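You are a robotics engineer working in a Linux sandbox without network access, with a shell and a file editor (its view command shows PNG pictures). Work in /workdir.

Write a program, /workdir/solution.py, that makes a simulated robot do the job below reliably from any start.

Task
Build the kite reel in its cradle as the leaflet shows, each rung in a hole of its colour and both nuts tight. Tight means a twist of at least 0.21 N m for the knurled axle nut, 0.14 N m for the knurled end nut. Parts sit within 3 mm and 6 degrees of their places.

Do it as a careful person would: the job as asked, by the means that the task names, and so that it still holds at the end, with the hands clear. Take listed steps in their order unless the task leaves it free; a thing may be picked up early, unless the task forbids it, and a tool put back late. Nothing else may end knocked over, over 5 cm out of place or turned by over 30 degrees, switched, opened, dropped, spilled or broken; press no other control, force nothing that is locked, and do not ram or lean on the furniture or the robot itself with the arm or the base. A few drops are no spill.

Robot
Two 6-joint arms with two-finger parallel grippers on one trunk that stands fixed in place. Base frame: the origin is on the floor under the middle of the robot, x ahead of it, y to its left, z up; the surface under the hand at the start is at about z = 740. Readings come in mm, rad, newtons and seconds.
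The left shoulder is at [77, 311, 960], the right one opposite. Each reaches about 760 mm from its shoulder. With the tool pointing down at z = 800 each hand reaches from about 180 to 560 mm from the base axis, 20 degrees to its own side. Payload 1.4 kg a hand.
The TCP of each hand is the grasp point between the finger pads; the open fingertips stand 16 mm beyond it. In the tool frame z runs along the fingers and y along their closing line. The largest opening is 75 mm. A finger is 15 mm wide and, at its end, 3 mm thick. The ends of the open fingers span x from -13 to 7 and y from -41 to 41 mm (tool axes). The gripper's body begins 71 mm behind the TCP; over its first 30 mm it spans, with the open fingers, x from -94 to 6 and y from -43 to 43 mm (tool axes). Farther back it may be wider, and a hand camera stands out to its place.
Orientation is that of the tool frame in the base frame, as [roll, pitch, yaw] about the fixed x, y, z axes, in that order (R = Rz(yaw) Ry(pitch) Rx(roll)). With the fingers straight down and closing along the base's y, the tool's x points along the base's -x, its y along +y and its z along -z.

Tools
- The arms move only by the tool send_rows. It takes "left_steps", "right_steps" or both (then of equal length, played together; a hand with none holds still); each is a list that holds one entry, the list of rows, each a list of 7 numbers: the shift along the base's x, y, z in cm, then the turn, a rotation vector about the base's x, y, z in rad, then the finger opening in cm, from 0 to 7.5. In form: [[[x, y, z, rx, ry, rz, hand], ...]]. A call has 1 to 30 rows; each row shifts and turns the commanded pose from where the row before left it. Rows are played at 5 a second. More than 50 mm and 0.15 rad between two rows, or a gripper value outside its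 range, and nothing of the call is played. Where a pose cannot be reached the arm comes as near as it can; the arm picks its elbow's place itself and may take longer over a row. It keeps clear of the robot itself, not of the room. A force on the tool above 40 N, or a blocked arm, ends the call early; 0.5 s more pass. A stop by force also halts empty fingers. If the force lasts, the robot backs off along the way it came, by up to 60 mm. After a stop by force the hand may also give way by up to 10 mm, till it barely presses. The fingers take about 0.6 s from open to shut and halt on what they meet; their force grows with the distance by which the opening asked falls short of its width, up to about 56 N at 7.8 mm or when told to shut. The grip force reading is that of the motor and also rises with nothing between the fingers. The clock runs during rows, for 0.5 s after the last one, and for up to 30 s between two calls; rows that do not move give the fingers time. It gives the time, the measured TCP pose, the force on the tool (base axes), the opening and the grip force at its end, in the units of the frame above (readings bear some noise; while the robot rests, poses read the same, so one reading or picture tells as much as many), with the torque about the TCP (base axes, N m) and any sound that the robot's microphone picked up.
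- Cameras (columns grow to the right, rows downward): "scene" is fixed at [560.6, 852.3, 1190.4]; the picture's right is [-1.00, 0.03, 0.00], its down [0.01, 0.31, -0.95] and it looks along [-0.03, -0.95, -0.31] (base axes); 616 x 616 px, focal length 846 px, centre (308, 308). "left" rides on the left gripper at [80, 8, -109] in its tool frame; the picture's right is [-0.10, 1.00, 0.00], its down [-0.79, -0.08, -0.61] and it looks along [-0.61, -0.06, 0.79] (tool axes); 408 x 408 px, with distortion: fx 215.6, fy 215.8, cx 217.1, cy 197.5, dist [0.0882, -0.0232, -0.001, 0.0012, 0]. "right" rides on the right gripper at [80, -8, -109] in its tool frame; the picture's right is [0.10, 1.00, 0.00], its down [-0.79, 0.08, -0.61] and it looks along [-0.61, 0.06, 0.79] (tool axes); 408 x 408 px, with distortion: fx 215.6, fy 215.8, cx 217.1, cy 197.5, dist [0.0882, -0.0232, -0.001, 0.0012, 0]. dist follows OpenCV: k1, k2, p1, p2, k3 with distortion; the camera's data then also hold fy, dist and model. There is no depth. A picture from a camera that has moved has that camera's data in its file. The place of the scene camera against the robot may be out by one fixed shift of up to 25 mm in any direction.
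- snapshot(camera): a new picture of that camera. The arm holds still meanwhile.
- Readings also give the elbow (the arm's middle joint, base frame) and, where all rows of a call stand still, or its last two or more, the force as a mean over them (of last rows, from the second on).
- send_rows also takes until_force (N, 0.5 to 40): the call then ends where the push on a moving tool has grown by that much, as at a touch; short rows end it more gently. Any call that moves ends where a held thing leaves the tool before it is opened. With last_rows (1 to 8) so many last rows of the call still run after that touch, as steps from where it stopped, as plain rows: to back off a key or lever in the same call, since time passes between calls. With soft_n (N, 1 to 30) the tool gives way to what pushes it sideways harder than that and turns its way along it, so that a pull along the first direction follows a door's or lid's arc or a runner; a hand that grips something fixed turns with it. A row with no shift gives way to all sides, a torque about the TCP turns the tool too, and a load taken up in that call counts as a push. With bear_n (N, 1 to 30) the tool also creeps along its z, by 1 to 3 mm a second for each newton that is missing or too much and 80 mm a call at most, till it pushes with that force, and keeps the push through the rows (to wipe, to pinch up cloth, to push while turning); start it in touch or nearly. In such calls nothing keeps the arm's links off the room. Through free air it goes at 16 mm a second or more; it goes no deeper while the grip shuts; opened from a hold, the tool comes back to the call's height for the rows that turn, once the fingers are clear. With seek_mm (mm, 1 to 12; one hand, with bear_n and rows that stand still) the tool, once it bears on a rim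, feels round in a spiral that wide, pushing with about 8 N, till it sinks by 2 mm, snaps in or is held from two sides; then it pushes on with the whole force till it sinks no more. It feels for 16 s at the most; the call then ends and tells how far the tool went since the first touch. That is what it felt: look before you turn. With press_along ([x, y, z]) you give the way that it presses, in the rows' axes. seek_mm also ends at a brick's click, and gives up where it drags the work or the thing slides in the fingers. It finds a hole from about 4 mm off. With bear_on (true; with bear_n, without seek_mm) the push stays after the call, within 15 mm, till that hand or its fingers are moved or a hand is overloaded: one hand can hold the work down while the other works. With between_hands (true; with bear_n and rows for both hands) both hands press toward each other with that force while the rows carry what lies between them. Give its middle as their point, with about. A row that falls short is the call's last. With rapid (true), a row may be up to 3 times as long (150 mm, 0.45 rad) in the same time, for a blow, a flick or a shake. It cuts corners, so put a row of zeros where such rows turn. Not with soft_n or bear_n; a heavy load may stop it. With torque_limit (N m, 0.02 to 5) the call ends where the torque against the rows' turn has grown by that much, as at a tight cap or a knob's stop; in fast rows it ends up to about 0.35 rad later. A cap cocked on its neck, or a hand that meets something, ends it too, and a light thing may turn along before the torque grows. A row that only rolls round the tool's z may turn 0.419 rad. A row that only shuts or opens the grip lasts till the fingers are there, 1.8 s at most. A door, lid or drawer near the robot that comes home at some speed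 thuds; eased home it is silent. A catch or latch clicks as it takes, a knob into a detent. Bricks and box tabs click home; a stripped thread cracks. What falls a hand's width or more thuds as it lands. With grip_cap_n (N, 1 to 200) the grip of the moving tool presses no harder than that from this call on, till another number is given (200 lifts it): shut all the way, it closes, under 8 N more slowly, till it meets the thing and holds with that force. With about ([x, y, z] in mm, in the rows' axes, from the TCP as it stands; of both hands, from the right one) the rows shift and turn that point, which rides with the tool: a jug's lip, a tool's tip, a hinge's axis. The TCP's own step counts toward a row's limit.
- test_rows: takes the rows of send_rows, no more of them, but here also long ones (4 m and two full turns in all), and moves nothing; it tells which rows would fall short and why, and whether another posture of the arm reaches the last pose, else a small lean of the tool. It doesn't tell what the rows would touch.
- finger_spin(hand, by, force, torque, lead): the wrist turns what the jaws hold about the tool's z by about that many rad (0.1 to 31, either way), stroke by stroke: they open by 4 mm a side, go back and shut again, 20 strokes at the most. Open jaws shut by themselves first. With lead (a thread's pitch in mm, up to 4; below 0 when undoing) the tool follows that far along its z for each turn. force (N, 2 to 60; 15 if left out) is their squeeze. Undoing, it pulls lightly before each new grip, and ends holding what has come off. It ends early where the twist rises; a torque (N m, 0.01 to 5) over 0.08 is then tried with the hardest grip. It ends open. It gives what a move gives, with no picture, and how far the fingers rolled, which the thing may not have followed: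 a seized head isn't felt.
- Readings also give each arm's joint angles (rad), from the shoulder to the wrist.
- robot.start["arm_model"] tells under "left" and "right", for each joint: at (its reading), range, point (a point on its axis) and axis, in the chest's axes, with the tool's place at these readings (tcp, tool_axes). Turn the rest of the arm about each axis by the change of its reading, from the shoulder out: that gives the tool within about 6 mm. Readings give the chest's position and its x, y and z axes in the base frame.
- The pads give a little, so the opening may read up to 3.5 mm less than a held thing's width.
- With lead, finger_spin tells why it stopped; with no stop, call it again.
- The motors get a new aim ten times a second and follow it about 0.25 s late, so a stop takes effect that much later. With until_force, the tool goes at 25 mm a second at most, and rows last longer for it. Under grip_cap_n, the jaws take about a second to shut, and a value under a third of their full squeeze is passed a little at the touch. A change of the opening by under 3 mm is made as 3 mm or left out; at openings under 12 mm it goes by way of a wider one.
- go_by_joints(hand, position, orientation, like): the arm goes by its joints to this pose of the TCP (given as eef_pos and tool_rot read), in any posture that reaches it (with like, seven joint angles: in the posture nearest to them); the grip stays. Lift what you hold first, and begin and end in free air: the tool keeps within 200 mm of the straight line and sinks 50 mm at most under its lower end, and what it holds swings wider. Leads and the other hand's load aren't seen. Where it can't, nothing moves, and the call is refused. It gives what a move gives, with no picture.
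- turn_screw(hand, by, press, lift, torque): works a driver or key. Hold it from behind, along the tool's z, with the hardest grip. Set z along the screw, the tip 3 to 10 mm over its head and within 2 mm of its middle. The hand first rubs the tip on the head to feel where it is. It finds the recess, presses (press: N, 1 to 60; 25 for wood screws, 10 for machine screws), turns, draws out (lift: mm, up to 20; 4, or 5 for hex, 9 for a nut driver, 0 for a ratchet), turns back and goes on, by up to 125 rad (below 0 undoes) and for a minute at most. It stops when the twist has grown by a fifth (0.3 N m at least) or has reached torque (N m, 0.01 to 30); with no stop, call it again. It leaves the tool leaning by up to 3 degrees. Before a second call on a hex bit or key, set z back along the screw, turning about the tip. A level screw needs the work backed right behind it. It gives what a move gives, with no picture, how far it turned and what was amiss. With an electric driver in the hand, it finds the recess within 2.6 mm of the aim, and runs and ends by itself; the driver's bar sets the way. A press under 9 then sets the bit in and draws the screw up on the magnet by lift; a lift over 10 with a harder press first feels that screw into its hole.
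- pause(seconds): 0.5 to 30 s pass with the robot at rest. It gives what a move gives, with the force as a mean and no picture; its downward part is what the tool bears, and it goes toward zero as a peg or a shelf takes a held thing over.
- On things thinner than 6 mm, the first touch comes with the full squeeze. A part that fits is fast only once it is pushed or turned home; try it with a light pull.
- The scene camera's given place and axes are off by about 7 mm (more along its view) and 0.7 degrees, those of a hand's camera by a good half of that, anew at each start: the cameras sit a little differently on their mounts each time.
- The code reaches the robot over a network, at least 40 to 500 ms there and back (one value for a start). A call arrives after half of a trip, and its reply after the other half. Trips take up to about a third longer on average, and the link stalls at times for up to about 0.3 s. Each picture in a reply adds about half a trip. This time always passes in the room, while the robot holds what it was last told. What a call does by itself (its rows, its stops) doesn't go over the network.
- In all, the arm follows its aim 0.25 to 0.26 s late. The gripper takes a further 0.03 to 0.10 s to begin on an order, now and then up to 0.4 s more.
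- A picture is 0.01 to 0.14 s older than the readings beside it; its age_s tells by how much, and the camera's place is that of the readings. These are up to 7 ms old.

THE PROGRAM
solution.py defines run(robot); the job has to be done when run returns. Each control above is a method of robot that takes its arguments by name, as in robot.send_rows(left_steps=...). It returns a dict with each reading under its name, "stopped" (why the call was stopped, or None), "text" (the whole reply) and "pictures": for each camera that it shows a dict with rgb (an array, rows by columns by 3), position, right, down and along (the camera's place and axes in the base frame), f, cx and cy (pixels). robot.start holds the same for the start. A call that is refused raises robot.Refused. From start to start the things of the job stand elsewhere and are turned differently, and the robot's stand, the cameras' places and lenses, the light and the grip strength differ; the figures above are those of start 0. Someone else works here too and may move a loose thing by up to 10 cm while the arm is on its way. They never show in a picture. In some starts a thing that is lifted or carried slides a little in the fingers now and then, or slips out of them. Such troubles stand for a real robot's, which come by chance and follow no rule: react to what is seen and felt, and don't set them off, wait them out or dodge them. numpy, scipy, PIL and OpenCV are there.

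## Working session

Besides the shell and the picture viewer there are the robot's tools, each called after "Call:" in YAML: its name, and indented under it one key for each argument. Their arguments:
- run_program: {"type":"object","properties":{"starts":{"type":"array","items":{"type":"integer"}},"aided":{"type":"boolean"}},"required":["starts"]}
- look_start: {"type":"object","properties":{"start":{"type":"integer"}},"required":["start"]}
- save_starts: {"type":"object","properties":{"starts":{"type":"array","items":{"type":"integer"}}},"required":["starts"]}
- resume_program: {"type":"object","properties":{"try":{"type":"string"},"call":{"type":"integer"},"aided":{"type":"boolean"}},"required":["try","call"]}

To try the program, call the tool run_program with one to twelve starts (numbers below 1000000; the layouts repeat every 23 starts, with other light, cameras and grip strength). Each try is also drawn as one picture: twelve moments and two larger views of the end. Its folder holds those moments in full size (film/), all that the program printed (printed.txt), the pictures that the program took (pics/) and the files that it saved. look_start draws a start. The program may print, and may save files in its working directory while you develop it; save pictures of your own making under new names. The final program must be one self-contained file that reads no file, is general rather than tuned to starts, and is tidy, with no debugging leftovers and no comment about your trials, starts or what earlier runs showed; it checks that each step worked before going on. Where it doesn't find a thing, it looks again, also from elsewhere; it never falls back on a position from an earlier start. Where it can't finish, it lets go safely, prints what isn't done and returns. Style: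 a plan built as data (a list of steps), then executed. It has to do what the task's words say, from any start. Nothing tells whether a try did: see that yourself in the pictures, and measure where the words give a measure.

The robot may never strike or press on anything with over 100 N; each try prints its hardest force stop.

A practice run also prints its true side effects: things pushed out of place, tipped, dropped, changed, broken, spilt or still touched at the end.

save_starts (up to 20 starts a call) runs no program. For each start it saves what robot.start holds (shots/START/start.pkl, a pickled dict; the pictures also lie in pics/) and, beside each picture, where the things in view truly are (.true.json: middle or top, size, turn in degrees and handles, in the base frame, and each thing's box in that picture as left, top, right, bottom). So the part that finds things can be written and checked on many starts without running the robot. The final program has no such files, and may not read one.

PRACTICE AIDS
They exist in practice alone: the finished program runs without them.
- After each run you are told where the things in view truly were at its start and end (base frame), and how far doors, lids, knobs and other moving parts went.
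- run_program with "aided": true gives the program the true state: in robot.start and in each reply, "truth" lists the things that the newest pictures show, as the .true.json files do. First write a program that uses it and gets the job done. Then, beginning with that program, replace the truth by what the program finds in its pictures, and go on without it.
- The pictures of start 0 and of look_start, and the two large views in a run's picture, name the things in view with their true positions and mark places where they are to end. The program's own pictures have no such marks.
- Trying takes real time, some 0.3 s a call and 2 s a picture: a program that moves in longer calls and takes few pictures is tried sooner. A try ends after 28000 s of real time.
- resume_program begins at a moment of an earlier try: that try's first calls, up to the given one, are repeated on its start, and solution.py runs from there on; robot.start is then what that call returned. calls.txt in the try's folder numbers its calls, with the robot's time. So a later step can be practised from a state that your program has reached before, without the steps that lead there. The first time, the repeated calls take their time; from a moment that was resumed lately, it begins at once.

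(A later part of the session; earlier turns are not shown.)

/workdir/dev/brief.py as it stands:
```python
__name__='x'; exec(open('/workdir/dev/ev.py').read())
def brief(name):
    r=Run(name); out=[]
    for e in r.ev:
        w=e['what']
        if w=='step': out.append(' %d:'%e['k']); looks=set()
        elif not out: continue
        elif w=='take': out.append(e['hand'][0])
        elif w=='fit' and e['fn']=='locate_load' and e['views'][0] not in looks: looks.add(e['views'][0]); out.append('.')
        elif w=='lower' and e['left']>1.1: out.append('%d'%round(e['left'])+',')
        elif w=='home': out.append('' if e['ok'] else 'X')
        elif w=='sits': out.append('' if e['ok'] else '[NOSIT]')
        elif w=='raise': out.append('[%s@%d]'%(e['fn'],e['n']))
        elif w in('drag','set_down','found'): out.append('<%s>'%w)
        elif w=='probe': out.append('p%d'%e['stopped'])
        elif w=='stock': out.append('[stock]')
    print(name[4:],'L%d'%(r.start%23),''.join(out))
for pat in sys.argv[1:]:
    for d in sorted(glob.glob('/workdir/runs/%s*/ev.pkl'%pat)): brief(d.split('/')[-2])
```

```bash
cd /workdir; cat src/30_vision* src/35_fit*; cat dev/harness.py
```

```text
# ----------------------------------------------------------------------------
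# Pictures
# ----------------------------------------------------------------------------
# Bounds on log green, log red/green and log blue/green, all against the wood of the bottom cheek, and their softness.
PAINTS = {
    "red": ((-2.4, 0.4, 0.3), (0.40, 3.0, 0.22), (-0.25, 0.45, 0.15)),
    "green": ((-1.8, 0.4, 0.3), (-3.0, -0.36, 0.18), (-0.7, 0.10, 0.12)),
    "blue": ((-2.2, 0.4, 0.3), (-3.0, -0.35, 0.15), (0.60, 3.0, 0.20)),
    "yellow": ((-0.8, 1.2, 0.5), (-0.12, 0.15, 0.10), (-3.0, -0.55, 0.35)),
    "brass": ((-1.6, 0.8, 0.5), (-0.05, 0.30, 0.10), (-3.0, -0.35, 0.25)),
    "pale": ((-0.6, 0.8, 0.5), (-0.08, 0.06, 0.07), (-0.25, 0.00, 0.11)),
    "steel": ((-0.8, 0.8, 0.6), (-0.27, -0.13, 0.08), (0.28, 0.50, 0.10)),
    "metal": ((-1.5, 0.8, 0.6), (-0.27, -0.08, 0.08), (0.20, 0.50, 0.12)),
    "nylon": ((0.1, 1.4, 0.8), (-0.27, -0.13, 0.08), (0.28, 0.50, 0.10)),
    "grey": ((-1.0, 1.4, 0.6), (-0.27, -0.10, 0.10), (0.22, 0.50, 0.14)),
    "black": ((-3.0, -0.70, 0.35), (-0.30, -0.09, 0.08), (0.25, 0.60, 0.10)),
    "dark": ((-4.0, -0.70, 0.80), (-3.0, 3.0, 1.0), (-3.0, 3.0, 1.0)),
    "board": ((-1.6, -0.40, 0.20), (0.06, 0.35, 0.06), (0.0, 0.30, 0.10)),
}
# How much any edge counts as the border of a paint that mirrors its surroundings or takes on their tint.
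BORROWED = {"steel": 0.25, "brass": 0.25, "grey": 0.65}
# What a paint looks like edge on and from below.
SHADED = {"nylon": "grey", "steel": "grey"}
USUAL_WOOD = np.array([130.0, 100.0, 63.5])


def lookup(image, pixels):
    flat = pixels.reshape(-1, 2).astype(np.float32)
    rows = np.resize(flat, (len(flat) // 1024 + 1, 1024, 2))
    found = cv2.remap(image, rows, None, cv2.INTER_LINEAR, borderMode=cv2.BORDER_REPLICATE)
    return found.reshape((-1,) + image.shape[2:])[:len(flat)].reshape(pixels.shape[:-1] + image.shape[2:])


def camera_pose(picture):
    pose = shift(picture["position"])
    axes = np.array([picture["right"], picture["down"], picture["along"]], float).T
    pose[:3, :3] = Rotation.from_matrix(axes).as_matrix()
    return pose


class View:
    """One picture of a hand's camera."""

    def __init__(self, picture, model, hand, gap, slack):
        self.model, self.hand, self.gap, self.slack = model, hand, gap, slack
        self.colour = cv2.GaussianBlur(np.asarray(picture["rgb"], np.float32), (0, 0), 0.7)
        self.focal = np.array([picture["f"], picture["fy"]])
        self.middle = np.array([picture["cx"], picture["cy"]])
        self.lens = np.array(picture["dist"], float)
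        self.read_camera = camera_pose(picture)
        self.locate()

    def locate(self):
        self.q = self.model.true_joints(self.read_camera @ inverse(self.model.read_mount)) + self.slack
        self.tool = self.model.tool(self.q)
        self.camera = self.tool @ self.model.mount
        self.own_hand = [solid.at(self.tool) for solid in hand_solids(self.hand, self.gap)[:4]]
        self.paints = {}

    def project(self, points, camera=None):
        camera = self.camera if camera is None else camera
        local = (points - place(camera)) @ camera[:3, :3]
        flat = local[..., :2] / np.maximum(local[..., 2:], 1e-3)
        k1, k2, p1, p2, k3 = self.lens
        x, y = flat[..., 0], flat[..., 1]
        r2 = np.minimum(x * x + y * y, 2.6)
        gain = 1 + r2 * (k1 + r2 * (k2 + r2 * k3))
        bent = [x * gain + 2 * p1 * x * y + p2 * (r2 + 2 * x * x), y * gain + 2 * p2 * x * y + p1 * (r2 + 2 * y * y)]
        return np.stack(bent, -1) * self.focal + self.middle

    def on_level(self, pixels, z):
        """Where the pixels' rays meet the level z."""
        flat = cv2.undistortPoints(((pixels - self.middle) / self.focal)[:, None], np.eye(3), self.lens)[:, 0]
        rays = np.c_[flat, np.ones(len(flat))] @ self.camera[:3, :3].T
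        return place(self.camera) + rays * (z - self.camera[2, 3]) / np.minimum(rays[:, 2:], -1e-3)

    def inside(self, pixels, border=3):
        return ((pixels > border) & (pixels < np.array(self.colour.shape[1::-1]) - 1 - border)).all(-1)

    def shows(self, points, screens=()):
        """Which points lie in the picture and are hidden neither by the hand nor by the screens."""
        ahead = carry(inverse(self.camera), points)
        seen = (ahead[:, 2] > 0.55 * norm(ahead, axis=-1)) & self.inside(self.project(points))
        for solid in self.own_hand + list(screens):
            seen[seen] = ~solid.hides(points[seen], place(self.camera), 1.0)
        return seen

    def paint(self, name):
        """How much each pixel looks like that paint, from 0 to 1."""
        if name not in self.paints:
            red, green, blue = np.moveaxis(np.log(self.colour / self.model.wood.astype(np.float32) + 0.06), -1, 0)
            self.paints[name] = np.prod([np.clip(1 - np.maximum(low - value, value - high) / soft, 0, 1) for value, (low, high, soft)
                                         in zip((green, red - green, blue - green), PAINTS[name])], axis=0)
        return self.paints[name]

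    def edge_strength(self, pixels, outward, paint):
        """The contrast across each pixel, and how much it looks like the border of that paint."""
        contrast = norm(lookup(self.colour, pixels + 0.7 * outward) - lookup(self.colour, pixels - 0.7 * outward), axis=-1)
        within, without = (lookup(self.paint(paint), pixels + s * outward) for s in (-1.7, 1.7))
        return contrast, contrast / (contrast + 8) * np.maximum(within - 0.6 * without, BORROWED.get(paint, 0))


# ----------------------------------------------------------------------------
# Fitting the outlines of known things to pictures
# ----------------------------------------------------------------------------
JOINT_PLAY = rad([0.06, 0.04, 0.04, 0.06, 0.12, 0.12])


class Trace:
    """The outline of a thing in one view, as far as it is not hidden."""

    def __init__(self, view, drums, pose, screens=(), step_px=2.5):
        self.view = view
        eye = carry(inverse(pose), place(view.camera)[None])[0]
        points, outward, paints = [np.zeros((0, 3))], [np.zeros((0, 2))], []
        for drum in drums:
            pixel = norm(eye - drum.middle) / view.focal[0]
            if not drum.shows_outline(eye, pixel):
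                continue
            local, along = drum.outline(eye, step_px * pixel)
            world = carry(pose, local)
            pixels = view.project(world)
            across = unit(view.project(carry(pose, local + 0.1 * along)) - pixels) @ [[0, 1], [-1, 0]]
            across *= np.sign((across * (pixels - view.project(carry(pose, drum.middle[None])))).sum(1))[:, None]
            seen = view.inside(pixels) if isinstance(drum, Wire) else view.shows(world, screens)
            for other in drums:
                if other is not drum and other.solid:
                    seen &= ~other.solid.hides(local, eye, -0.3)
            points.append(local[seen])
            outward.append(across[seen])
            paints += [SHADED.get(drum.paint, drum.paint) if unit(eye)[2] < 0.2 else drum.paint] * seen.sum()
        self.points, self.outward, self.paints = np.vstack(points), np.vstack(outward), np.array(paints)
        self.edges, self.weight = np.zeros((len(paints), 2)), np.zeros(len(paints))

    def strength(self, pixels):
        """Contrast and border likeness for pixels shaped (..., points, 2)."""
        contrast, score = np.zeros((2,) + pixels.shape[:-1])
        for paint in set(self.paints):
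            mine = self.paints == paint
            contrast[..., mine], score[..., mine] = self.view.edge_strength(pixels[..., mine, :], self.outward[mine], paint)
        return contrast, score * self.view.inside(pixels)

    def best_slide(self, pixels, reach):
        """The shift in the picture that lays the outline best on what is seen."""
        steps = np.arange(-reach, reach + 0.1)
        slides = np.stack(np.meshgrid(steps, steps), -1).reshape(-1, 1, 2)
        score = self.strength(pixels + slides)[1].sum(-1) * (1 - 0.2 * (slides[:, 0] ** 2).sum(-1) / reach**2)
        return slides[score.argmax()]

    def snap(self, pixels, reach):
        """Finds the edge next to each outline point, to a fraction of a pixel."""
        steps = np.arange(-reach - 1, reach + 1.1, 0.5)
        contrast, score = self.strength(pixels + steps[:, None, None] * self.outward)
        before, here, after = contrast[:-2], contrast[1:-1], contrast[2:]
        score = score[1:-1] * ((here >= before) & (here > after)) / (1 + 0.5 * (steps[1:-1, None] / reach) ** 2)
        best = score.argmax(0), np.arange(len(pixels))
        offset = 0.25 * (before - after)[best] / np.minimum((before - 2 * here + after)[best], -1e-6)
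        self.edges = pixels + (steps[1:-1][best[0]] + np.clip(offset, -0.5, 0.5))[:, None] * self.outward
        self.weight = np.clip(4 * score[best] - 0.2, 0, 1)

    def misfit(self, pixels):
        return ((pixels - self.edges) * self.outward).sum(-1)


def ring_blobs(view):
    """Middles of the red and green patches of a picture, with 0 for red and 1 for green."""
    blobs = []
    for kind, paint in enumerate(("red", "green")):
        mask = (view.paint(paint) > 0.5).astype(np.uint8)
        for contour in cv2.findContours(mask, cv2.RETR_EXTERNAL, cv2.CHAIN_APPROX_NONE)[0]:
            m = cv2.moments(cv2.convexHull(contour))
            if 15 < m["m00"] < 2500:
                blobs.append((m["m10"] / m["m00"], m["m01"] / m["m00"], kind))
    return np.array(blobs).reshape(-1, 3)


def guess_disc(view):
    """The pose of the bottom cheek from its wreath of coloured rings, or None."""
    blobs = ring_blobs(view)
    if len(blobs) < 5:
        return None
    spots = view.on_level(blobs[:, :2], DISC_TOP) @ [1, 1j, 0]
    holes = HOLES @ [1, 1j, 0]
    wrong = 99 * (np.arange(8)[:, None] % 2 != blobs[:, 2])
    best = (3.5, None, None, None)
    for i, j in np.argwhere(np.abs(spots[:, None] - spots) < 125):
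        first = int(blobs[i, 2])
        for second in range(first + 1, first + 4):
            scale = (spots[j] - spots[i]) / (holes[second] - holes[first])
            if second % 2 == blobs[j, 2] and 0.8 < abs(scale) < 1.25:
                wreath = spots[i] + scale * (holes - holes[first])
                miss = np.abs(wreath[:, None] - spots) + wrong
                score = np.maximum(1 - miss.min(1) / 12, 0).sum()
                if score > best[0]:
                    best = (score, miss, wreath.mean(), np.angle(scale))
    _, miss, middle, yaw = best
    if miss is None:
        return None
    rough = shift(middle.real, middle.imag, DISC_TOP) @ turn(Z, yaw)
    hit = miss.min(1) < 10
    seen = blobs[miss.argmin(1)[hit], :2]
    fitted = least_squares(lambda x: np.r_[(view.project(carry(rough @ nudge(x), HOLES[hit])) - seen).ravel(), 5 * x[3:]],
                           np.zeros(6), loss="soft_l1")
    return rough @ nudge(fitted.x)


def lay_on(view, drums, pose, slide=0):
    """The pose at which an outline lies on the edges of one view, or None if it finds too few."""
    for reach in (3, 2, 1.5):
        trace = Trace(view, drums, pose)
        if len(trace.points) < 40:
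            return None
        pixels = view.project(carry(pose, trace.points))
        trace.snap(pixels + (trace.best_slide(pixels, slide) if slide else 0), reach)
        scale, slide = np.array([10, 10, 10, 0.1, 0.1, 0.1]), 0

        def misfit(x):
            return np.r_[trace.weight * trace.misfit(view.project(carry(pose @ nudge(x * scale), trace.points))), 0.2 * x]

        fitted = least_squares(misfit, least_squares(misfit, np.zeros(6)).x, loss="cauchy", f_scale=0.4)
        pose = pose @ nudge(fitted.x * scale)
    return pose if np.mean((trace.weight > 0.5) & (np.abs(fitted.fun[:-6]) < 0.6)) > 0.6 else None


def sight_disc(view):
    """The pose of the bottom cheek as this one view shows it, or None."""
    pose = guess_disc(view)
    return None if pose is None else lay_on(view, RINGS, pose)


def sight_fingers(view):
    """The two fingertips in the tool frame, and their pixels; None if they don't stand out."""
    edges = finger_edges(view.gap)
    poses = [lay_on(view, [edge], view.tool, slide=22) for edge in edges]
    if any(pose is None for pose in poses):
        return None
    tips = np.array([edge.chain[3] for edge in edges])
    return tips, np.vstack([view.project(carry(pose, tip[None])) for pose, tip in zip(poses, tips)])


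def calibrate(model, disc, rings, tips, loose):
    """Fits an arm's errors to (view, pixels) of the rings and (view, points, pixels) of its fingertips.

    Returns the disc's pose, refitted if it is loose, and how far the rings of each view remain off, in pixels."""
    read = np.array([view.read_camera for view, _ in rings]) @ inverse(model.read_mount)
    count, slack = len(model.SPREAD), np.array([view.slack for view, _ in rings])

    def moved(x):
        return disc @ shift(100 * x[-3] * loose, 100 * x[-2] * loose, 0) @ turn(Z, 0.3 * x[-1] * loose)

    def misfit(x):
        model.set(model.EXPECTED + x[:count] * model.SPREAD)
        cameras = model.tool(model.true_joints(read) + slack + x[count:-3].reshape(-1, 6) * JOINT_PLAY) @ model.mount
        holes = carry(moved(x), HOLES)
        off = [view.project(holes, camera) - pixels for (view, pixels), camera in zip(rings, cameras)]
        off += [view.project(points, model.mount) - pixels for view, points, pixels in tips]
        return np.r_[np.concatenate(off).ravel() / 0.2, x]

    start = np.r_[(model.errors - model.EXPECTED) / model.SPREAD, np.zeros(6 * len(rings) + 3)]
    fitted = least_squares(misfit, start, method="lm").x
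    return moved(fitted), misfit(fitted)[:16 * len(rings)].reshape(-1, 16).std(1) * 0.2


@dataclass
class Subject:
    """A thing to be fitted, how far its pose may be off, what may hide it, and how many pixels to search in each view."""
    drums: list
    pose: np.ndarray
    spread: np.ndarray
    screens: list = ()
    search: tuple = (6,)
    support: list = ()

    @property
    def solids(self):
        return [drum.solid.at(self.pose) for drum in self.drums if drum.solid]


def leeway(across, along, tilt, spin=1e-3):
    return np.diag([across, across, along, *rad([tilt, tilt, spin])])


CAMERA_PLAY = np.r_[1.0, 1.0, 1.0, rad([0.17] * 3)]


def fit_poses(views, subjects, anchored=True):
    """Moves the subjects until their outlines lie on the edges of all views.

    If anchored, the first view sets the frame; the other cameras may be off a little. Each subject's
    support becomes, for each view, the number of outline points that show and the share that found an edge."""
    starts, count = [subject.pose for subject in subjects], 6 * len(subjects)
    x = np.zeros(count + 6 * len(views))

    def poses(x):
        cameras = [view.camera @ nudge(off * CAMERA_PLAY * (k > 0 or not anchored))
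                   for k, (view, off) in enumerate(zip(views, x[count:].reshape(-1, 6)))]
        return [start @ nudge(s.spread @ off) for s, start, off in zip(subjects, starts, x.reshape(-1, 6))], cameras

    def outlines(x):
        things, cameras = poses(x)
        return [trace.view.project(carry(things[i], trace.points), cameras[k]) for i, k, trace in traces]

    def misfit(x):
        off = [trace.weight * trace.misfit(pixels) for (_, _, trace), pixels in zip(traces, outlines(x))]
        return np.concatenate(off + [np.zeros(0)])

    for reach in (2.5, 2.0, 1.5):
        traces = [(i, k, Trace(view, s.drums, s.pose, [*s.screens, *(b for o in subjects if o is not s for b in o.solids)]))
                  for i, s in enumerate(subjects) for k, view in enumerate(views)]
        traces = [entry for entry in traces if len(entry[2].points) > 5]
        for (i, k, trace), pixels in zip(traces, outlines(x)):
            search = np.resize(subjects[i].search, len(views))[k] * (reach > 2)
            trace.snap(pixels + (trace.best_slide(pixels, search) if search else 0), reach)
        for softness in (20.0, 1.2, 0.6) if reach > 2 else (0.6, 0.5):
            off = misfit(x)
            slopes = np.stack([(misfit(x + 1e-3 * step) - off) / 1e-3 for step in np.eye(len(x))], -1)
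            weighted = slopes.T / (1 + (off / softness) ** 2)
            x = x - np.linalg.solve(weighted @ slopes + 0.5 * np.eye(len(x)), weighted @ off + 0.5 * x)
        for subject, pose in zip(subjects, poses(x)[0]):
            subject.pose = pose
    for subject in subjects:
        subject.support = np.zeros((len(views), 2))
    for (i, k, trace), pixels in zip(traces, outlines(x)):
        subjects[i].support[k] = len(pixels), np.mean(trace.weight / (1 + (trace.misfit(pixels) / 0.9) ** 4))


# ---- dev harness (not part of the final program) ----
import pickle as _pk, time as _tm, traceback as _tb, os as _os, json as _js, sys as _sys, copy as _cp, functools as _ft
_EV = []; _CK = {}; _R = [None]
class _Rec:
    def __init__(s, robot, n=0):
        s._r = robot; s.start = robot.start; s.Refused = robot.Refused; s.log = {n: ('start', {}, s.strip(robot.start))}; s.n = n
    def strip(s, rep):
        d = {k: v for k, v in rep.items() if k != 'text' or rep.get('stopped') or 'icrophone' in v or 'ound' in v or 'out of reach' in v}
        if 'pictures' in d: d['pictures'] = {c: dict(p, rgb=cv2.imencode('.png', np.asarray(p['rgb']))[1]) for c, p in d['pictures'].items()}
        return d
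    def __getattr__(s, name):
        if name.startswith('__'): raise AttributeError(name)
        def call(**kw):
            rep = getattr(s._r, name)(**kw); s.n += 1
            s.log[s.n] = (name, kw, s.strip(rep))
            if 'text' in s.log[s.n][2]: _ev('text', text=rep['text'])
            return rep
        return call
def _ev(what, **kw): _EV.append(dict(kw, what=what, n=_R[0].n))
def _name(drums):
    return 'rings' if drums is RINGS else 'axle' if drums is AXLE else next((k.name for k in KIT if k.drums is drums), '?')
def _wrap(owner, name, after):
    f = owner[name] if isinstance(owner, dict) else getattr(owner, name)
    @_ft.wraps(f)
    def g(*a, **k):
        n0 = _R[0].n if _R[0] else 0
        try: r = f(*a, **k)
        except Exception as e:
            _ev('raise', fn=name, text=repr(e), n0=n0); raise
        after(r, n0, *a, **k); return r
    if isinstance(owner, dict): owner[name] = g
    else: setattr(owner, name, g)
def _looked(v, n0, arm): v.n = _R[0].n; _ev('view', hand=arm.hand, gap=v.gap, slack=v.slack)
_wrap(Arm, 'look', _looked)
_print = print
def print(*a):
    _print(*a)
    if _R[0]: _ev('print', text=' '.join(map(str, a)))
_fit = fit_poses
def fit_poses(views, subjects, anchored=True):
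    before = [s.pose for s in subjects]; _fit(views, subjects, anchored)
    if _sys._getframe(1).f_code.co_name != 'examine': _ev('fit', fn=_sys._getframe(1).f_code.co_name, views=[v.n for v in views], anchored=anchored, subjects=[
        dict(name=_name(s.drums), before=b, pose=s.pose, spread=s.spread, search=s.search, support=s.support, score=agreement(s), screens=[(x.corners.astype('f4'), x.faces.astype('f4')) for x in s.screens]) for s, b in zip(subjects, before)])
_G = globals()
_wrap(_G, 'lower', lambda r, n0, arm, goal, snags: _ev('lower', left=r, n0=n0, goal=goal, snags=snags, hand=arm.hand))
_wrap(_G, 'work_in', lambda r, n0, *a: _ev('work_in', left=r))
_wrap(_G, 'take', lambda r, n0, shop, c: _ev('take', n0=n0, hand=c.arm.hand, name=c.part.kind.name, gap=c.arm.gap, grasp=c.arm.grasp, cost=c.cost, pose=c.part.pose, grip=c.grip))
_wrap(_G, 'sits', lambda r, n0, *a, **k: _ev('sits', ok=r))
_wrap(_G, 'is_home', lambda r, n0, *a: _ev('home', ok=r))
_wrap(_G, 'tighten', lambda r, n0, *a: _ev('tighten', ok=r, n0=n0))
_wring = wring; _PROBED = set()
def wring(arm, nut, stroke, thread, firm):
    if nut.kind.name not in _PROBED and _CFG.get('probe'): _PROBED.add(nut.kind.name); _ev('probe', stopped=_wring(arm, nut, stroke, thread, True))
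    return _wring(arm, nut, stroke, thread, firm)
_wrap(_G, 'watch', lambda r, n0, *a: _ev('watch', n0=n0))
_wrap(_G, 'drag', lambda r, n0, shop, w: _ev('drag', n0=n0, tools=w.tools, pull=w.pull, name=w.part.kind.name, hand=w.arm.hand))
_wrap(_G, 'insert', lambda r, n0, *a: _ev('insert', n0=n0))
_wrap(_G, 'bring_near', lambda r, n0, shop, part, s: _ev('bring', n0=n0, name=part.kind.name))
_wrap(Workshop, 'find_again', lambda r, n0, shop, part: _ev('found', n0=n0, was=part.pose, parts=[(p.kind.name, p.pose) for p in shop.loose(part.kind)]))
_wrap(_G, 'put', lambda r, n0, *a: _ev('put', n0=n0))
_wrap(_G, 'set_down', lambda r, n0, *a: _ev('set_down', n0=n0))
_wrap(Workshop, 'take_stock', lambda r, n0, shop: _ev('stock', n0=n0, parts=[(p.kind.name, p.pose, p.fitted) for p in shop.parts], missing=[k.name for k in shop.missing()]))
def _state(shop):
    return dict(disc=shop.disc, bench=vars(shop.bench), parts=[(p.kind.name, p.pose, p.fitted) for p in shop.parts],
                arms={a.hand: dict(errors=a.model.errors, wood=a.model.wood, mount=a.model.read_mount, slack=a.slack, opening=a.opening) for a in shop.arms})
def _restore(robot, st):
    shop = Workshop.__new__(Workshop); shop.arms = []; shop.views = []; shop.unseen = []; shop.disc = st['disc']
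    shop.bench = BenchMap.__new__(BenchMap); vars(shop.bench).update(st['bench'])
    if 'room' in st['bench']: shop.bench.bare = vars(shop.bench).pop('room') > 0
    shop.parts = [Part({k.name: k for k in KIT}[n], p, fitted=f) for n, p, f in st['parts']]
    for h in ('right', 'left'):
        a = Arm.__new__(Arm); d = st['arms'][h]; a.robot, a.hand, a.model, a.load, a.grasp, a.slack, a.opening = robot, h, ArmModel(h), None, None, d['slack'], d['opening']
        a.model.read_mount, a.model.wood = d['mount'], d['wood']; a.model.set(d['errors']); a.note(robot.start); a.sync(); shop.arms.append(a)
    return shop
_carry_out = carry_out; _CFG = {}; _PLAN = []
class _Stop(Exception): pass
def carry_out(shop, step):
    _PLAN[:] = _PLAN or [str(s) for s in make_plan(shop.disc)]; k = _PLAN.index(str(step)) - 1
    _CK[k] = (_R[0].n, _state(shop)); _ev('step', k=k, name=str(step))
    if k >= _CFG.get('until', 99): raise _Stop()
    if k in _CFG.get('skip', ()): return
    if _CFG.get('once'): 
        try: return step.do(shop)
        except Trouble as e: print('TROUBLE', step, e); raise _Stop()
    return _carry_out(shop, step)
_run = run
def run(robot):
    _CFG.update(_BUILD_CFG); t = _tm.process_time()
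    try:
        if 'resume' in _CFG:
            n, st = _pk.load(open('/workdir/runs/%s/ckpt.pkl' % _CFG['resume'], 'rb'))[_CFG['from']]
            _R[0] = rec = _Rec(robot, n); shop = _restore(rec, st); _PLAN[:] = map(str, make_plan(_pk.load(open('/workdir/runs/%s/ckpt.pkl' % _CFG['resume'], 'rb'))[0][1]['disc']))
            if 'exec' in _CFG: exec(open(_CFG['exec']).read(), dict(_G, shop=shop, robot=rec))
            for step in make_plan(_pk.load(open('/workdir/runs/%s/ckpt.pkl' % _CFG['resume'], 'rb'))[0][1]['disc'])[_CFG['from'] + 1:]: carry_out(shop, step)
        else:
            _R[0] = rec = _Rec(robot); _run(rec)
    except _Stop: pass
    except Exception: print(_tb.format_exc()[-900:])
    print('calls', rec.n, 'cpu %.0f' % (_tm.process_time() - t), 'last step', max(_CK, default=None))
    _pk.dump(rec.log, open('log.pkl', 'wb')); _pk.dump(_EV, open('ev.pkl', 'wb')); _pk.dump(_CK, open('ckpt.pkl', 'wb'))
```

```bash
cd /workdir; cat /tmp/a1.py; cat dev/state.py; cat dev/fake.py; ls runs | tail -14; python dev/brief.py 028 2>&1 | tail -60
```

```text
import sys; exec(open('/workdir/dev/state.py').read())
r=Run('028_start106')
ims=[]
for n in r.vinfo:
    if 303<n<356:
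        v=r.view(n); p=np.array([483,201,764.])
        if v.shows(p[None])[0] and norm(place(v.camera)-p)<480: ims.append(crop(v,v.project(p),70,size=330,label=str(n)))
sheet(ims[:6],3)
for r,shop,e in surveys('028_start106'):
    if e['n']<300: continue
    shop.bench=BenchMap(shop.views,shop.disc); shop.bench.note_under(p for p in shop.parts if not p.fitted)
    part=shop.loose(RUNGS['green'])[0]; kind=part.kind; seat=Fit(kind,24.3,7).seat(shop.disc)
    print(e['n'],'lift',choose(shop,[part]) is not None,'seat',choose(shop,[part],seat) is not None)
    for arm in shop.arms:
        cloud=shop.cloud(arm,part)
        for rank,grip in grips(kind,kind.tilts,kind.bites,kind.leads)[:12:3]:
            opts=np.vstack([turn(X,f)@HEADINGS@grip for f in (0,np.pi)]); tools=part.pose@opts; q,ok=arm.model.solve(tools)
            c=arm.clearance(q[ok],cloud,hand_solids(arm.hand,24)); k=c.argmax()
            t=tools[ok][k]; d=[s.at(t).distance(cloud) for s in hand_solids(arm.hand,24)]; j=np.argmin([x.min() for x in d])
            print('  ',arm.hand,rank,ok.sum(),c.max().round(1),j,cloud[d[j].argmin()],place(t))
    break
# restores the workshop of a logged run at a call number, with the load in hand
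__name__='x'; _argv=sys.argv if 'sys' in dir() else None
exec(open('/workdir/dev/ev.py').read())
H=open('/workdir/dev/harness.py').read(); exec(H[H.index('def _restore'):H.index('_carry_out = carry_out')])
def state(name,n):
    r=Run(name); k=max(k for k in r.ck if r.ck[k][0]<=n); m=n
    while 'left_eef_pos' not in r.log[m][2]: m-=1
    shop=_restore(Fake(r.log[m][2]),r.ck[k][1])
    T=[e for e in r.ev if e['what']=='take' and r.ck[k][0]<=e['n']<=n]
    if T:
        e=T[-1]; a=[a for a in shop.arms if a.hand==e['hand']][0]
        a.load=min((p for p in shop.parts if p.kind.name==e['name']),key=lambda p:norm(place(p.pose)-place(e['pose']))); a.grasp=e['grasp']
    return r,shop,make_plan(r.disc)[k+1]
def surveys(name):
    """yields (run, shop with the survey's views and fitted parts, event) for each take_stock of a run"""
    r=Run(name); prev=0
    for e in r.ev:
        if e['what'] in('raise','step'): prev=e['n']
        if e['what']=='stock':
            ks=[k for k in r.ck if r.ck[k][0]<=e['n0']]; k=max(ks) if ks else 0; m=e['n']
            while 'left_eef_pos' not in r.log[m][2]: m-=1
            shop=_restore(Fake(r.log[m][2]),r.ck[k][1])
            for a in shop.arms: a.model=r.model[a.hand]
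            shop.views=[r.view(n) for n in r.vinfo if prev<n<=e['n0']]
            shop.parts=[Part(KN[n],p,f) for n,p,f in e['parts']]
            yield r,shop,e
def true_start(r):
    T={}
    for c in ['scene','left','right']:
        for t in json.load(open(f'/workdir/shots/{r.start%23}/pics/000_{c}.true.json'))['things']: T[(t['name'],tuple(t['centre']))]=dict(t,name=TN.get(t['name'],t['name']),at=carry(r.G,np.array([t['centre']],float))[0])
    return list(T.values())
ALL=[d.split('/')[-2] for d in sorted(glob.glob('/workdir/runs/02[14]*/ev.pkl'))]
# ideal robot without pictures: runs the handling code's control flow offline
import os; exec(open('/workdir/dev/synth.py').read())
class Bot:
    Refused=ValueError
    def __init__(s,rep):
        s.start=rep; s.P={}; s.gap={}; s.t=0; s.n=0; s.width=None; s.sweeps=0
        for h in SIDE:
            T=shift(rep[h+'_eef_pos']); T[:3,:3]=Rotation.from_euler('xyz',rep[h+'_tool_rot']).as_matrix(); s.P[h]=T; s.gap[h]=rep[h+'_finger_gap']
    def send_rows(s,**k):
        stopped=None
        for h in SIDE:
            rows=k.get(h+'_steps',[[]])[0]; assert len(rows)<=30
            for r in rows:
                assert norm(r[:3])<=5 and norm(r[3:6])<=0.15 and 0<=r[6]<=7.5,r
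                s.P[h][:3,3]+=10*np.array(r[:3]); s.P[h][:3,:3]=Rotation.from_rotvec(r[3:6]).as_matrix()@s.P[h][:3,:3]; s.gap[h]=r[6]*10 or s.width or 0
            s.t+=0.2*len(rows)
        s.t+=0.8; s.n+=1
        if 'torque_limit' in k:
            s.sweeps+=1; stopped='torque' if s.sweeps>20 else None
        d=dict(stopped=stopped,text='')
        for h in SIDE: d.update({h+'_eef_pos':place(s.P[h]).tolist(),h+'_tool_rot':Rotation.from_matrix(s.P[h][:3,:3]).as_euler('xyz'),h+'_finger_gap':s.gap[h],h+'_finger_force':0,h+'_moment':[0,0,0]})
        return d
class V:
    own_hand=[]
def look(arm): bot.pics+=1; return V()
Arm.look=look
def fit_poses(views,subjects,anchored=True):
    for s in subjects: s.support=np.array([[100,0.8]]*len(views))
_take=take
def take(shop,c):
    bot.width=c.part.kind.width; _take(shop,c)
_let=let_go
def let_go(arm,pose): bot.width=None; return _let(arm,pose)
_tighten=tighten
def tighten(shop,nut,th):
    bot.width=nut.kind.width; bot.sweeps=0; r=_tighten(shop,nut,th); bot.width=None; return r
Workshop.find_again=lambda shop,part: ([shop.park(a) for a in shop.arms],part)[1]
_drag=drag
def drag(shop,w):
    print('   drag',w.part.kind.name,w.arm.hand,w.pull.round(),(carry(w.tools[0],np.array([[7.3,0,14.8]]))[0]-place(w.part.pose)).round(),w.arm.load and (w.arm.load.kind.name,np.degrees([tilt_of(w.tools[k]@w.arm.grasp) for k in(0,-1)]).round(),w.arm.model.solve(w.tools[0])[0].round(2))); _drag(shop,w)
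    if w.arm.load and SLIP: w.part.pose=shift(-w.pull+unit(w.pull)*min(SLIP,norm(w.pull))+np.cross(unit(w.pull),[0,0,1])*RANDOM.choice([-15,15]))@w.part.pose
SLIP=float(os.environ.get('SLIP',0))
_sd=set_down
def set_down(shop,arm,suits=None):
    a=place(arm.load.pose); p=_sd(shop,arm,suits); print('   relay',p.kind.name,arm.hand,a.round(),place(p.pose).round()); return p
def reading(shop):
    d={}
    for a in shop.arms: d.update({a.hand+'_eef_pos':place(a.read).tolist(),a.hand+'_tool_rot':Rotation.from_matrix(a.read[:3,:3]).as_euler('xyz'),a.hand+'_finger_gap':a.gap})
    return d
def dry(shop,label='',only=None):
    global bot
    bot=Bot(reading(shop)); bot.pics=0; out=[]; t0=time.time()
    for a in shop.arms: a.robot=bot
    for k,step in enumerate(make_plan(shop.disc),-1):
        t,n=bot.t,bot.n
        if only is None or k in only:
            try: step.do(shop); out.append('%d:%d'%(k,bot.n-n)); continue
            except Trouble as e:
                out.append('%d:!%s'%(k,e))
                for a in shop.arms: a.load=None
                bot.width=None
        if isinstance(step,Fit):
            p=shop.loose(step.kind)[0]; p.fitted=True; p.pose=step.seat(shop.disc).pose
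        if isinstance(step,Tighten): next(p for p in shop.parts if p.kind is step.kind).pose[2,3]=DISC_TOP+step.height
    print(label,' '.join(out),'total %.0f s %d calls %d pics cpu %.0f'%(bot.t,bot.n,bot.pics,time.time()-t0),flush=True); return shop
if __file__.endswith('fake.py'):
    only=eval(sys.argv[1])
    for a in sys.argv[2:]:
        lay,dx=(a.split(',')+['0'])[:2]; dry(synth(int(lay),float(dx)),a,only)
027_start90
027_start91
028_start102
028_start103
028_start106
028_start109
028_start112
028_start92
028_start93
028_start94
028_start95
028_start96
028_start98
028_start99
start102 L10  -1: 0:l. 1:l.5,. 2:r.5,. 3:l.9,7,. 4:r.4,. 5:l.. 6:l.4,. 7:l.5,. 8:r.. 9:r.7, 10:r. 11:l. 12:p0 13:l.. 14:l. 15:r. 16:r.. 17:p0
start103 L11  -1:r<drag><found><set_down><found> 0:l.115,101,88,85,84,X88,87,84,X90,90,88,X87,87,85,X88,88,87,X89,88,87,X.114,87,85,67,50,36,23,9,3,2, 1:l..4,. 2:l.4,. 3:l.4,. 4:l.. 5:l..3,. 6:l.. 7:l.3,1,. 8:l.. 9:r[watch@471][insert@471].130,35,8,3, 10:l.. 11:r..[insert@565][put@567]<set_down>[stock]r.. 12:[tighten@639][stock]p0 13:l.. 14:l..3, 15:l..[NOSIT] 16:l..4,. 17:p0
start106 L14  -1: 0:l.. 1:l.. 2:r.3,. 3:l.5,. 4:r.. 5:l.. 6:l.3,. 7:l[insert@295][put@295][NOSIT][stock][stock][stock][stock]
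start109 L17  -1: 0:r.80, 1:r.. 2:l.. 3:r.4,. 4:r.4,. 5:r..6,. 6:r.. 7:l.. 8:r.. 9:r. 10:r.. 11:[stock][stock][stock][stock]
start112 L20  -1:<drag><found><drag><found> 0:l.131,115,99,87,85,69,55,42,28,15,3,4,4,X4,2,4,X5,6,7,X8,4,4,X18,21,9,12,14,X29,20,23,26,X.86,51,20,2,3, 1:r.. 2:r..4,. 3:l.. 4:r.. 5:l... 6:l.4,. 7:l.. 8:l.5,. 9:r.16, 10:l.. 11:r. 12:p0 13:[take@653][stock]<drag><found>l<set_down><found>l. 14:r.2, 15:r.11,10,9,X..10,10, 16:r..[is_home@850][insert@850].[insert@857].[insert@864][put@865]<set_down>[stock]l... 17:p0
start92 L0  -1: 0:l.85,51,19,5,2, 1:l.5,. 2:l.4,. 3:r... 4:r..4,. 5:r.4,. 6:r.7,4,. 7:l.5,. 8:l... 9:r. 10:r.[insert@428].. 11:r. 12:p0 13:r.. 14:r. 15:[take@613][stock][take@645][stock][take@676][stock]l.. 16:l... 17:p0
start93 L1  -1: 0:l.180,130,96,86,81,63,15,3, 1:r.. 2:r.. 3:l.. 4:r.. 5:l.5,. 6:r.. 7:l.5,5,. 8:l.5,4,. 9:r.37,35,7, 10:r..9,5, 11:r[insert@440][put@440][NOSIT][stock]r..3, 12:p0 13:l.3, 14:l.. 15:r..12,14,12,X.7, 16:r.. 17:p0
start94 L2  -1:<drag><found><drag><found><drag><found>l<set_down>[find_again@136][bring_near@136][stock]r<set_down><found> 0:l. 1:r.4,3,. 2:l.7,6,. 3:r.. 4:r.. 5:r.4,. 6:r.5,5,. 7:l.5,. 8:r.3,. 9:r.37,3, 10:r.. 11:r.3,2, 12:p0 13:r.. 14:r.81,1, 15:r.12,10,10,X.[insert@740].11,11,11,X..11,10, 16:r.2,.X.3,2,. 17:p0
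start98 L6  -1:r<set_down><found> 0:r..177,130,85,81,47,32,18,5,1, 1:r.. 2:r..5,. 3:l.3,. 4:r.4,. 5:r..5,. 6:r.. 7:r.. 8:r.. 9:r. 10:r. 11:r. 12:p0[tighten@522][stock] 13:r..2, 14:r.83,2, 15:r.10,10, 16:r... 17:p0
start99 L7  -1: 0:l. 1:l.. 2:r..5,. 3:l.. 4:r.. 5:l.4,. 6:l.6,4,. 7:l.. 8:l.4,. 9:r.. 10:l.. 11:r. 12:p0 13:l. 14:l.. 15:l.8,7, 16:l... 17:p0
```

```bash
cd /workdir; time python /tmp/a1.py; cat dev/synth.py
```

```text
329 lift False seat False
   right 0 15 -4.4 0 [448.  204.  751.9] [465.5 209.1 762.7]
   right 2 16 -2.1 0 [448.  204.  751.9] [462.8 204.6 770.6]
   right 3 14 -3.5 0 [448.  204.  751.9] [461.8 204.2 770. ]
   right 4 23 -1.4 0 [464.  200.  751.9] [464.1 204.9 771.2]
   left 0 1 -25.3 2 [448. 288. 765.] [467.1 212.  761.4]
import sys; exec(open('/workdir/dev/state.py').read())
_R=Run('024_start51')
def synth(lay,dx=0.0):
    n,st=_R.ck[0]
    while 'left_eef_pos' not in _R.log[n][2]: n-=1
    shop=_restore(Fake(_R.log[n][2]),st)
    for a in shop.arms:
        e=ArmModel.EXPECTED.copy(); e[6]=dx; e[3]+=rad(dx/4); a.model.set(e); a.read=a.model.read_tool(a.posture(-SIDE[a.hand]*PARKED[0],*PARKED[1:])); a.sync()
    xy=[v[1] for v in LAYOUTS.values() if v[0]==lay][0]; shop.disc=shift(xy[0],xy[1],DISC_TOP)@turn(Z,rad(-45) if lay==0 else 0)
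    T={}
    for c in ['scene','left','right']:
        for t in json.load(open(f'/workdir/shots/{lay}/pics/000_{c}.true.json'))['things']: T[(t['name'],tuple(t['centre']))]=dict(t,name=TN.get(t['name'],t['name']))
    T=list(T.values()); M=shop.bench; M.ours=0*M.ours; M.theirs=0*M.theirs; M.reel=place(shop.disc); M.cradle=np.abs(carry(inverse(shop.disc),GRID)[...,:2]).max(-1)<CRADLE_HALF
    F={}
    for nm,(x0,x1,y0,y1) in{'finger guard':(-143,38,-45,37),'steel washer':(-26,174,-40,38),'rung':(-91,95,-53,51)}.items():
        U=[t for t in T if nm in t['name']]; F[nm]=shift(np.mean([t['centre'] for t in U],0))@turn(Z,rad(U[0]['yaw'])); L=carry(inverse(F[nm]),GRID)
        M.ours[(L[...,0]>x0)&(L[...,0]<x1)&(L[...,1]>y0)&(L[...,1]<y1)]=1
    shop.parts=[]
    for t in T:
        P=shift(t['centre'])@turn(Z,rad(t['yaw']))
        if t['tilt']:
            L=place(inverse(F['steel washer'])@P); d=np.array([np.clip(L[0],-16,164),np.clip(L[1],-28,28)]); a=np.arctan2(*(L[:2]-d)[::-1])+yaw_of(F['steel washer'])
            P=shift(t['centre'])@turn(Z,a)@turn(Y,rad(t['tilt']))
        shop.parts.append(Part(KN[t['name']],P))
    bare=(GRID[...,0]>345)&(GRID[...,1]>-440)&(GRID[...,1]<xy[1]+400)&((GRID[...,0]<xy[0]+175)|(GRID[...,1]>xy[1]+130))&(M.ours==0)&~M.cradle
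    M.bare=bare
    return shop
def advance(shop,kind):
    """seats all parts that come before that kind"""
    for st in make_plan(shop.disc):
        if isinstance(st,Fit):
            p=next(p for p in shop.parts if p.kind is st.kind and not p.fitted)
            if st.kind is kind: return p,st.seat(shop.disc)
            p.pose=st.seat(shop.disc).pose; p.fitted=TrueTraceback (most recent call last):
  File "/tmp/a1.py", line 18, in <module>
    c=arm.clearance(q[ok],cloud,hand_solids(arm.hand,24)); k=c.argmax()
  File "/workdir/src/50_arm.py", line 105, in clearance
    near = cloud[((cloud > world.min((0, 1)) - ROOMY) & (cloud < world.max((0, 1)) + ROOMY)).all(-1)]
                           ~~~~~~~~~^^^^^^^^
    return umr_minimum(a, axis, None, out, keepdims, initial, where)
ValueError: zero-size array to reduction operation minimum which has no identity

real	0m3.712s
user	0m4.489s
sys	0m0.273s
```

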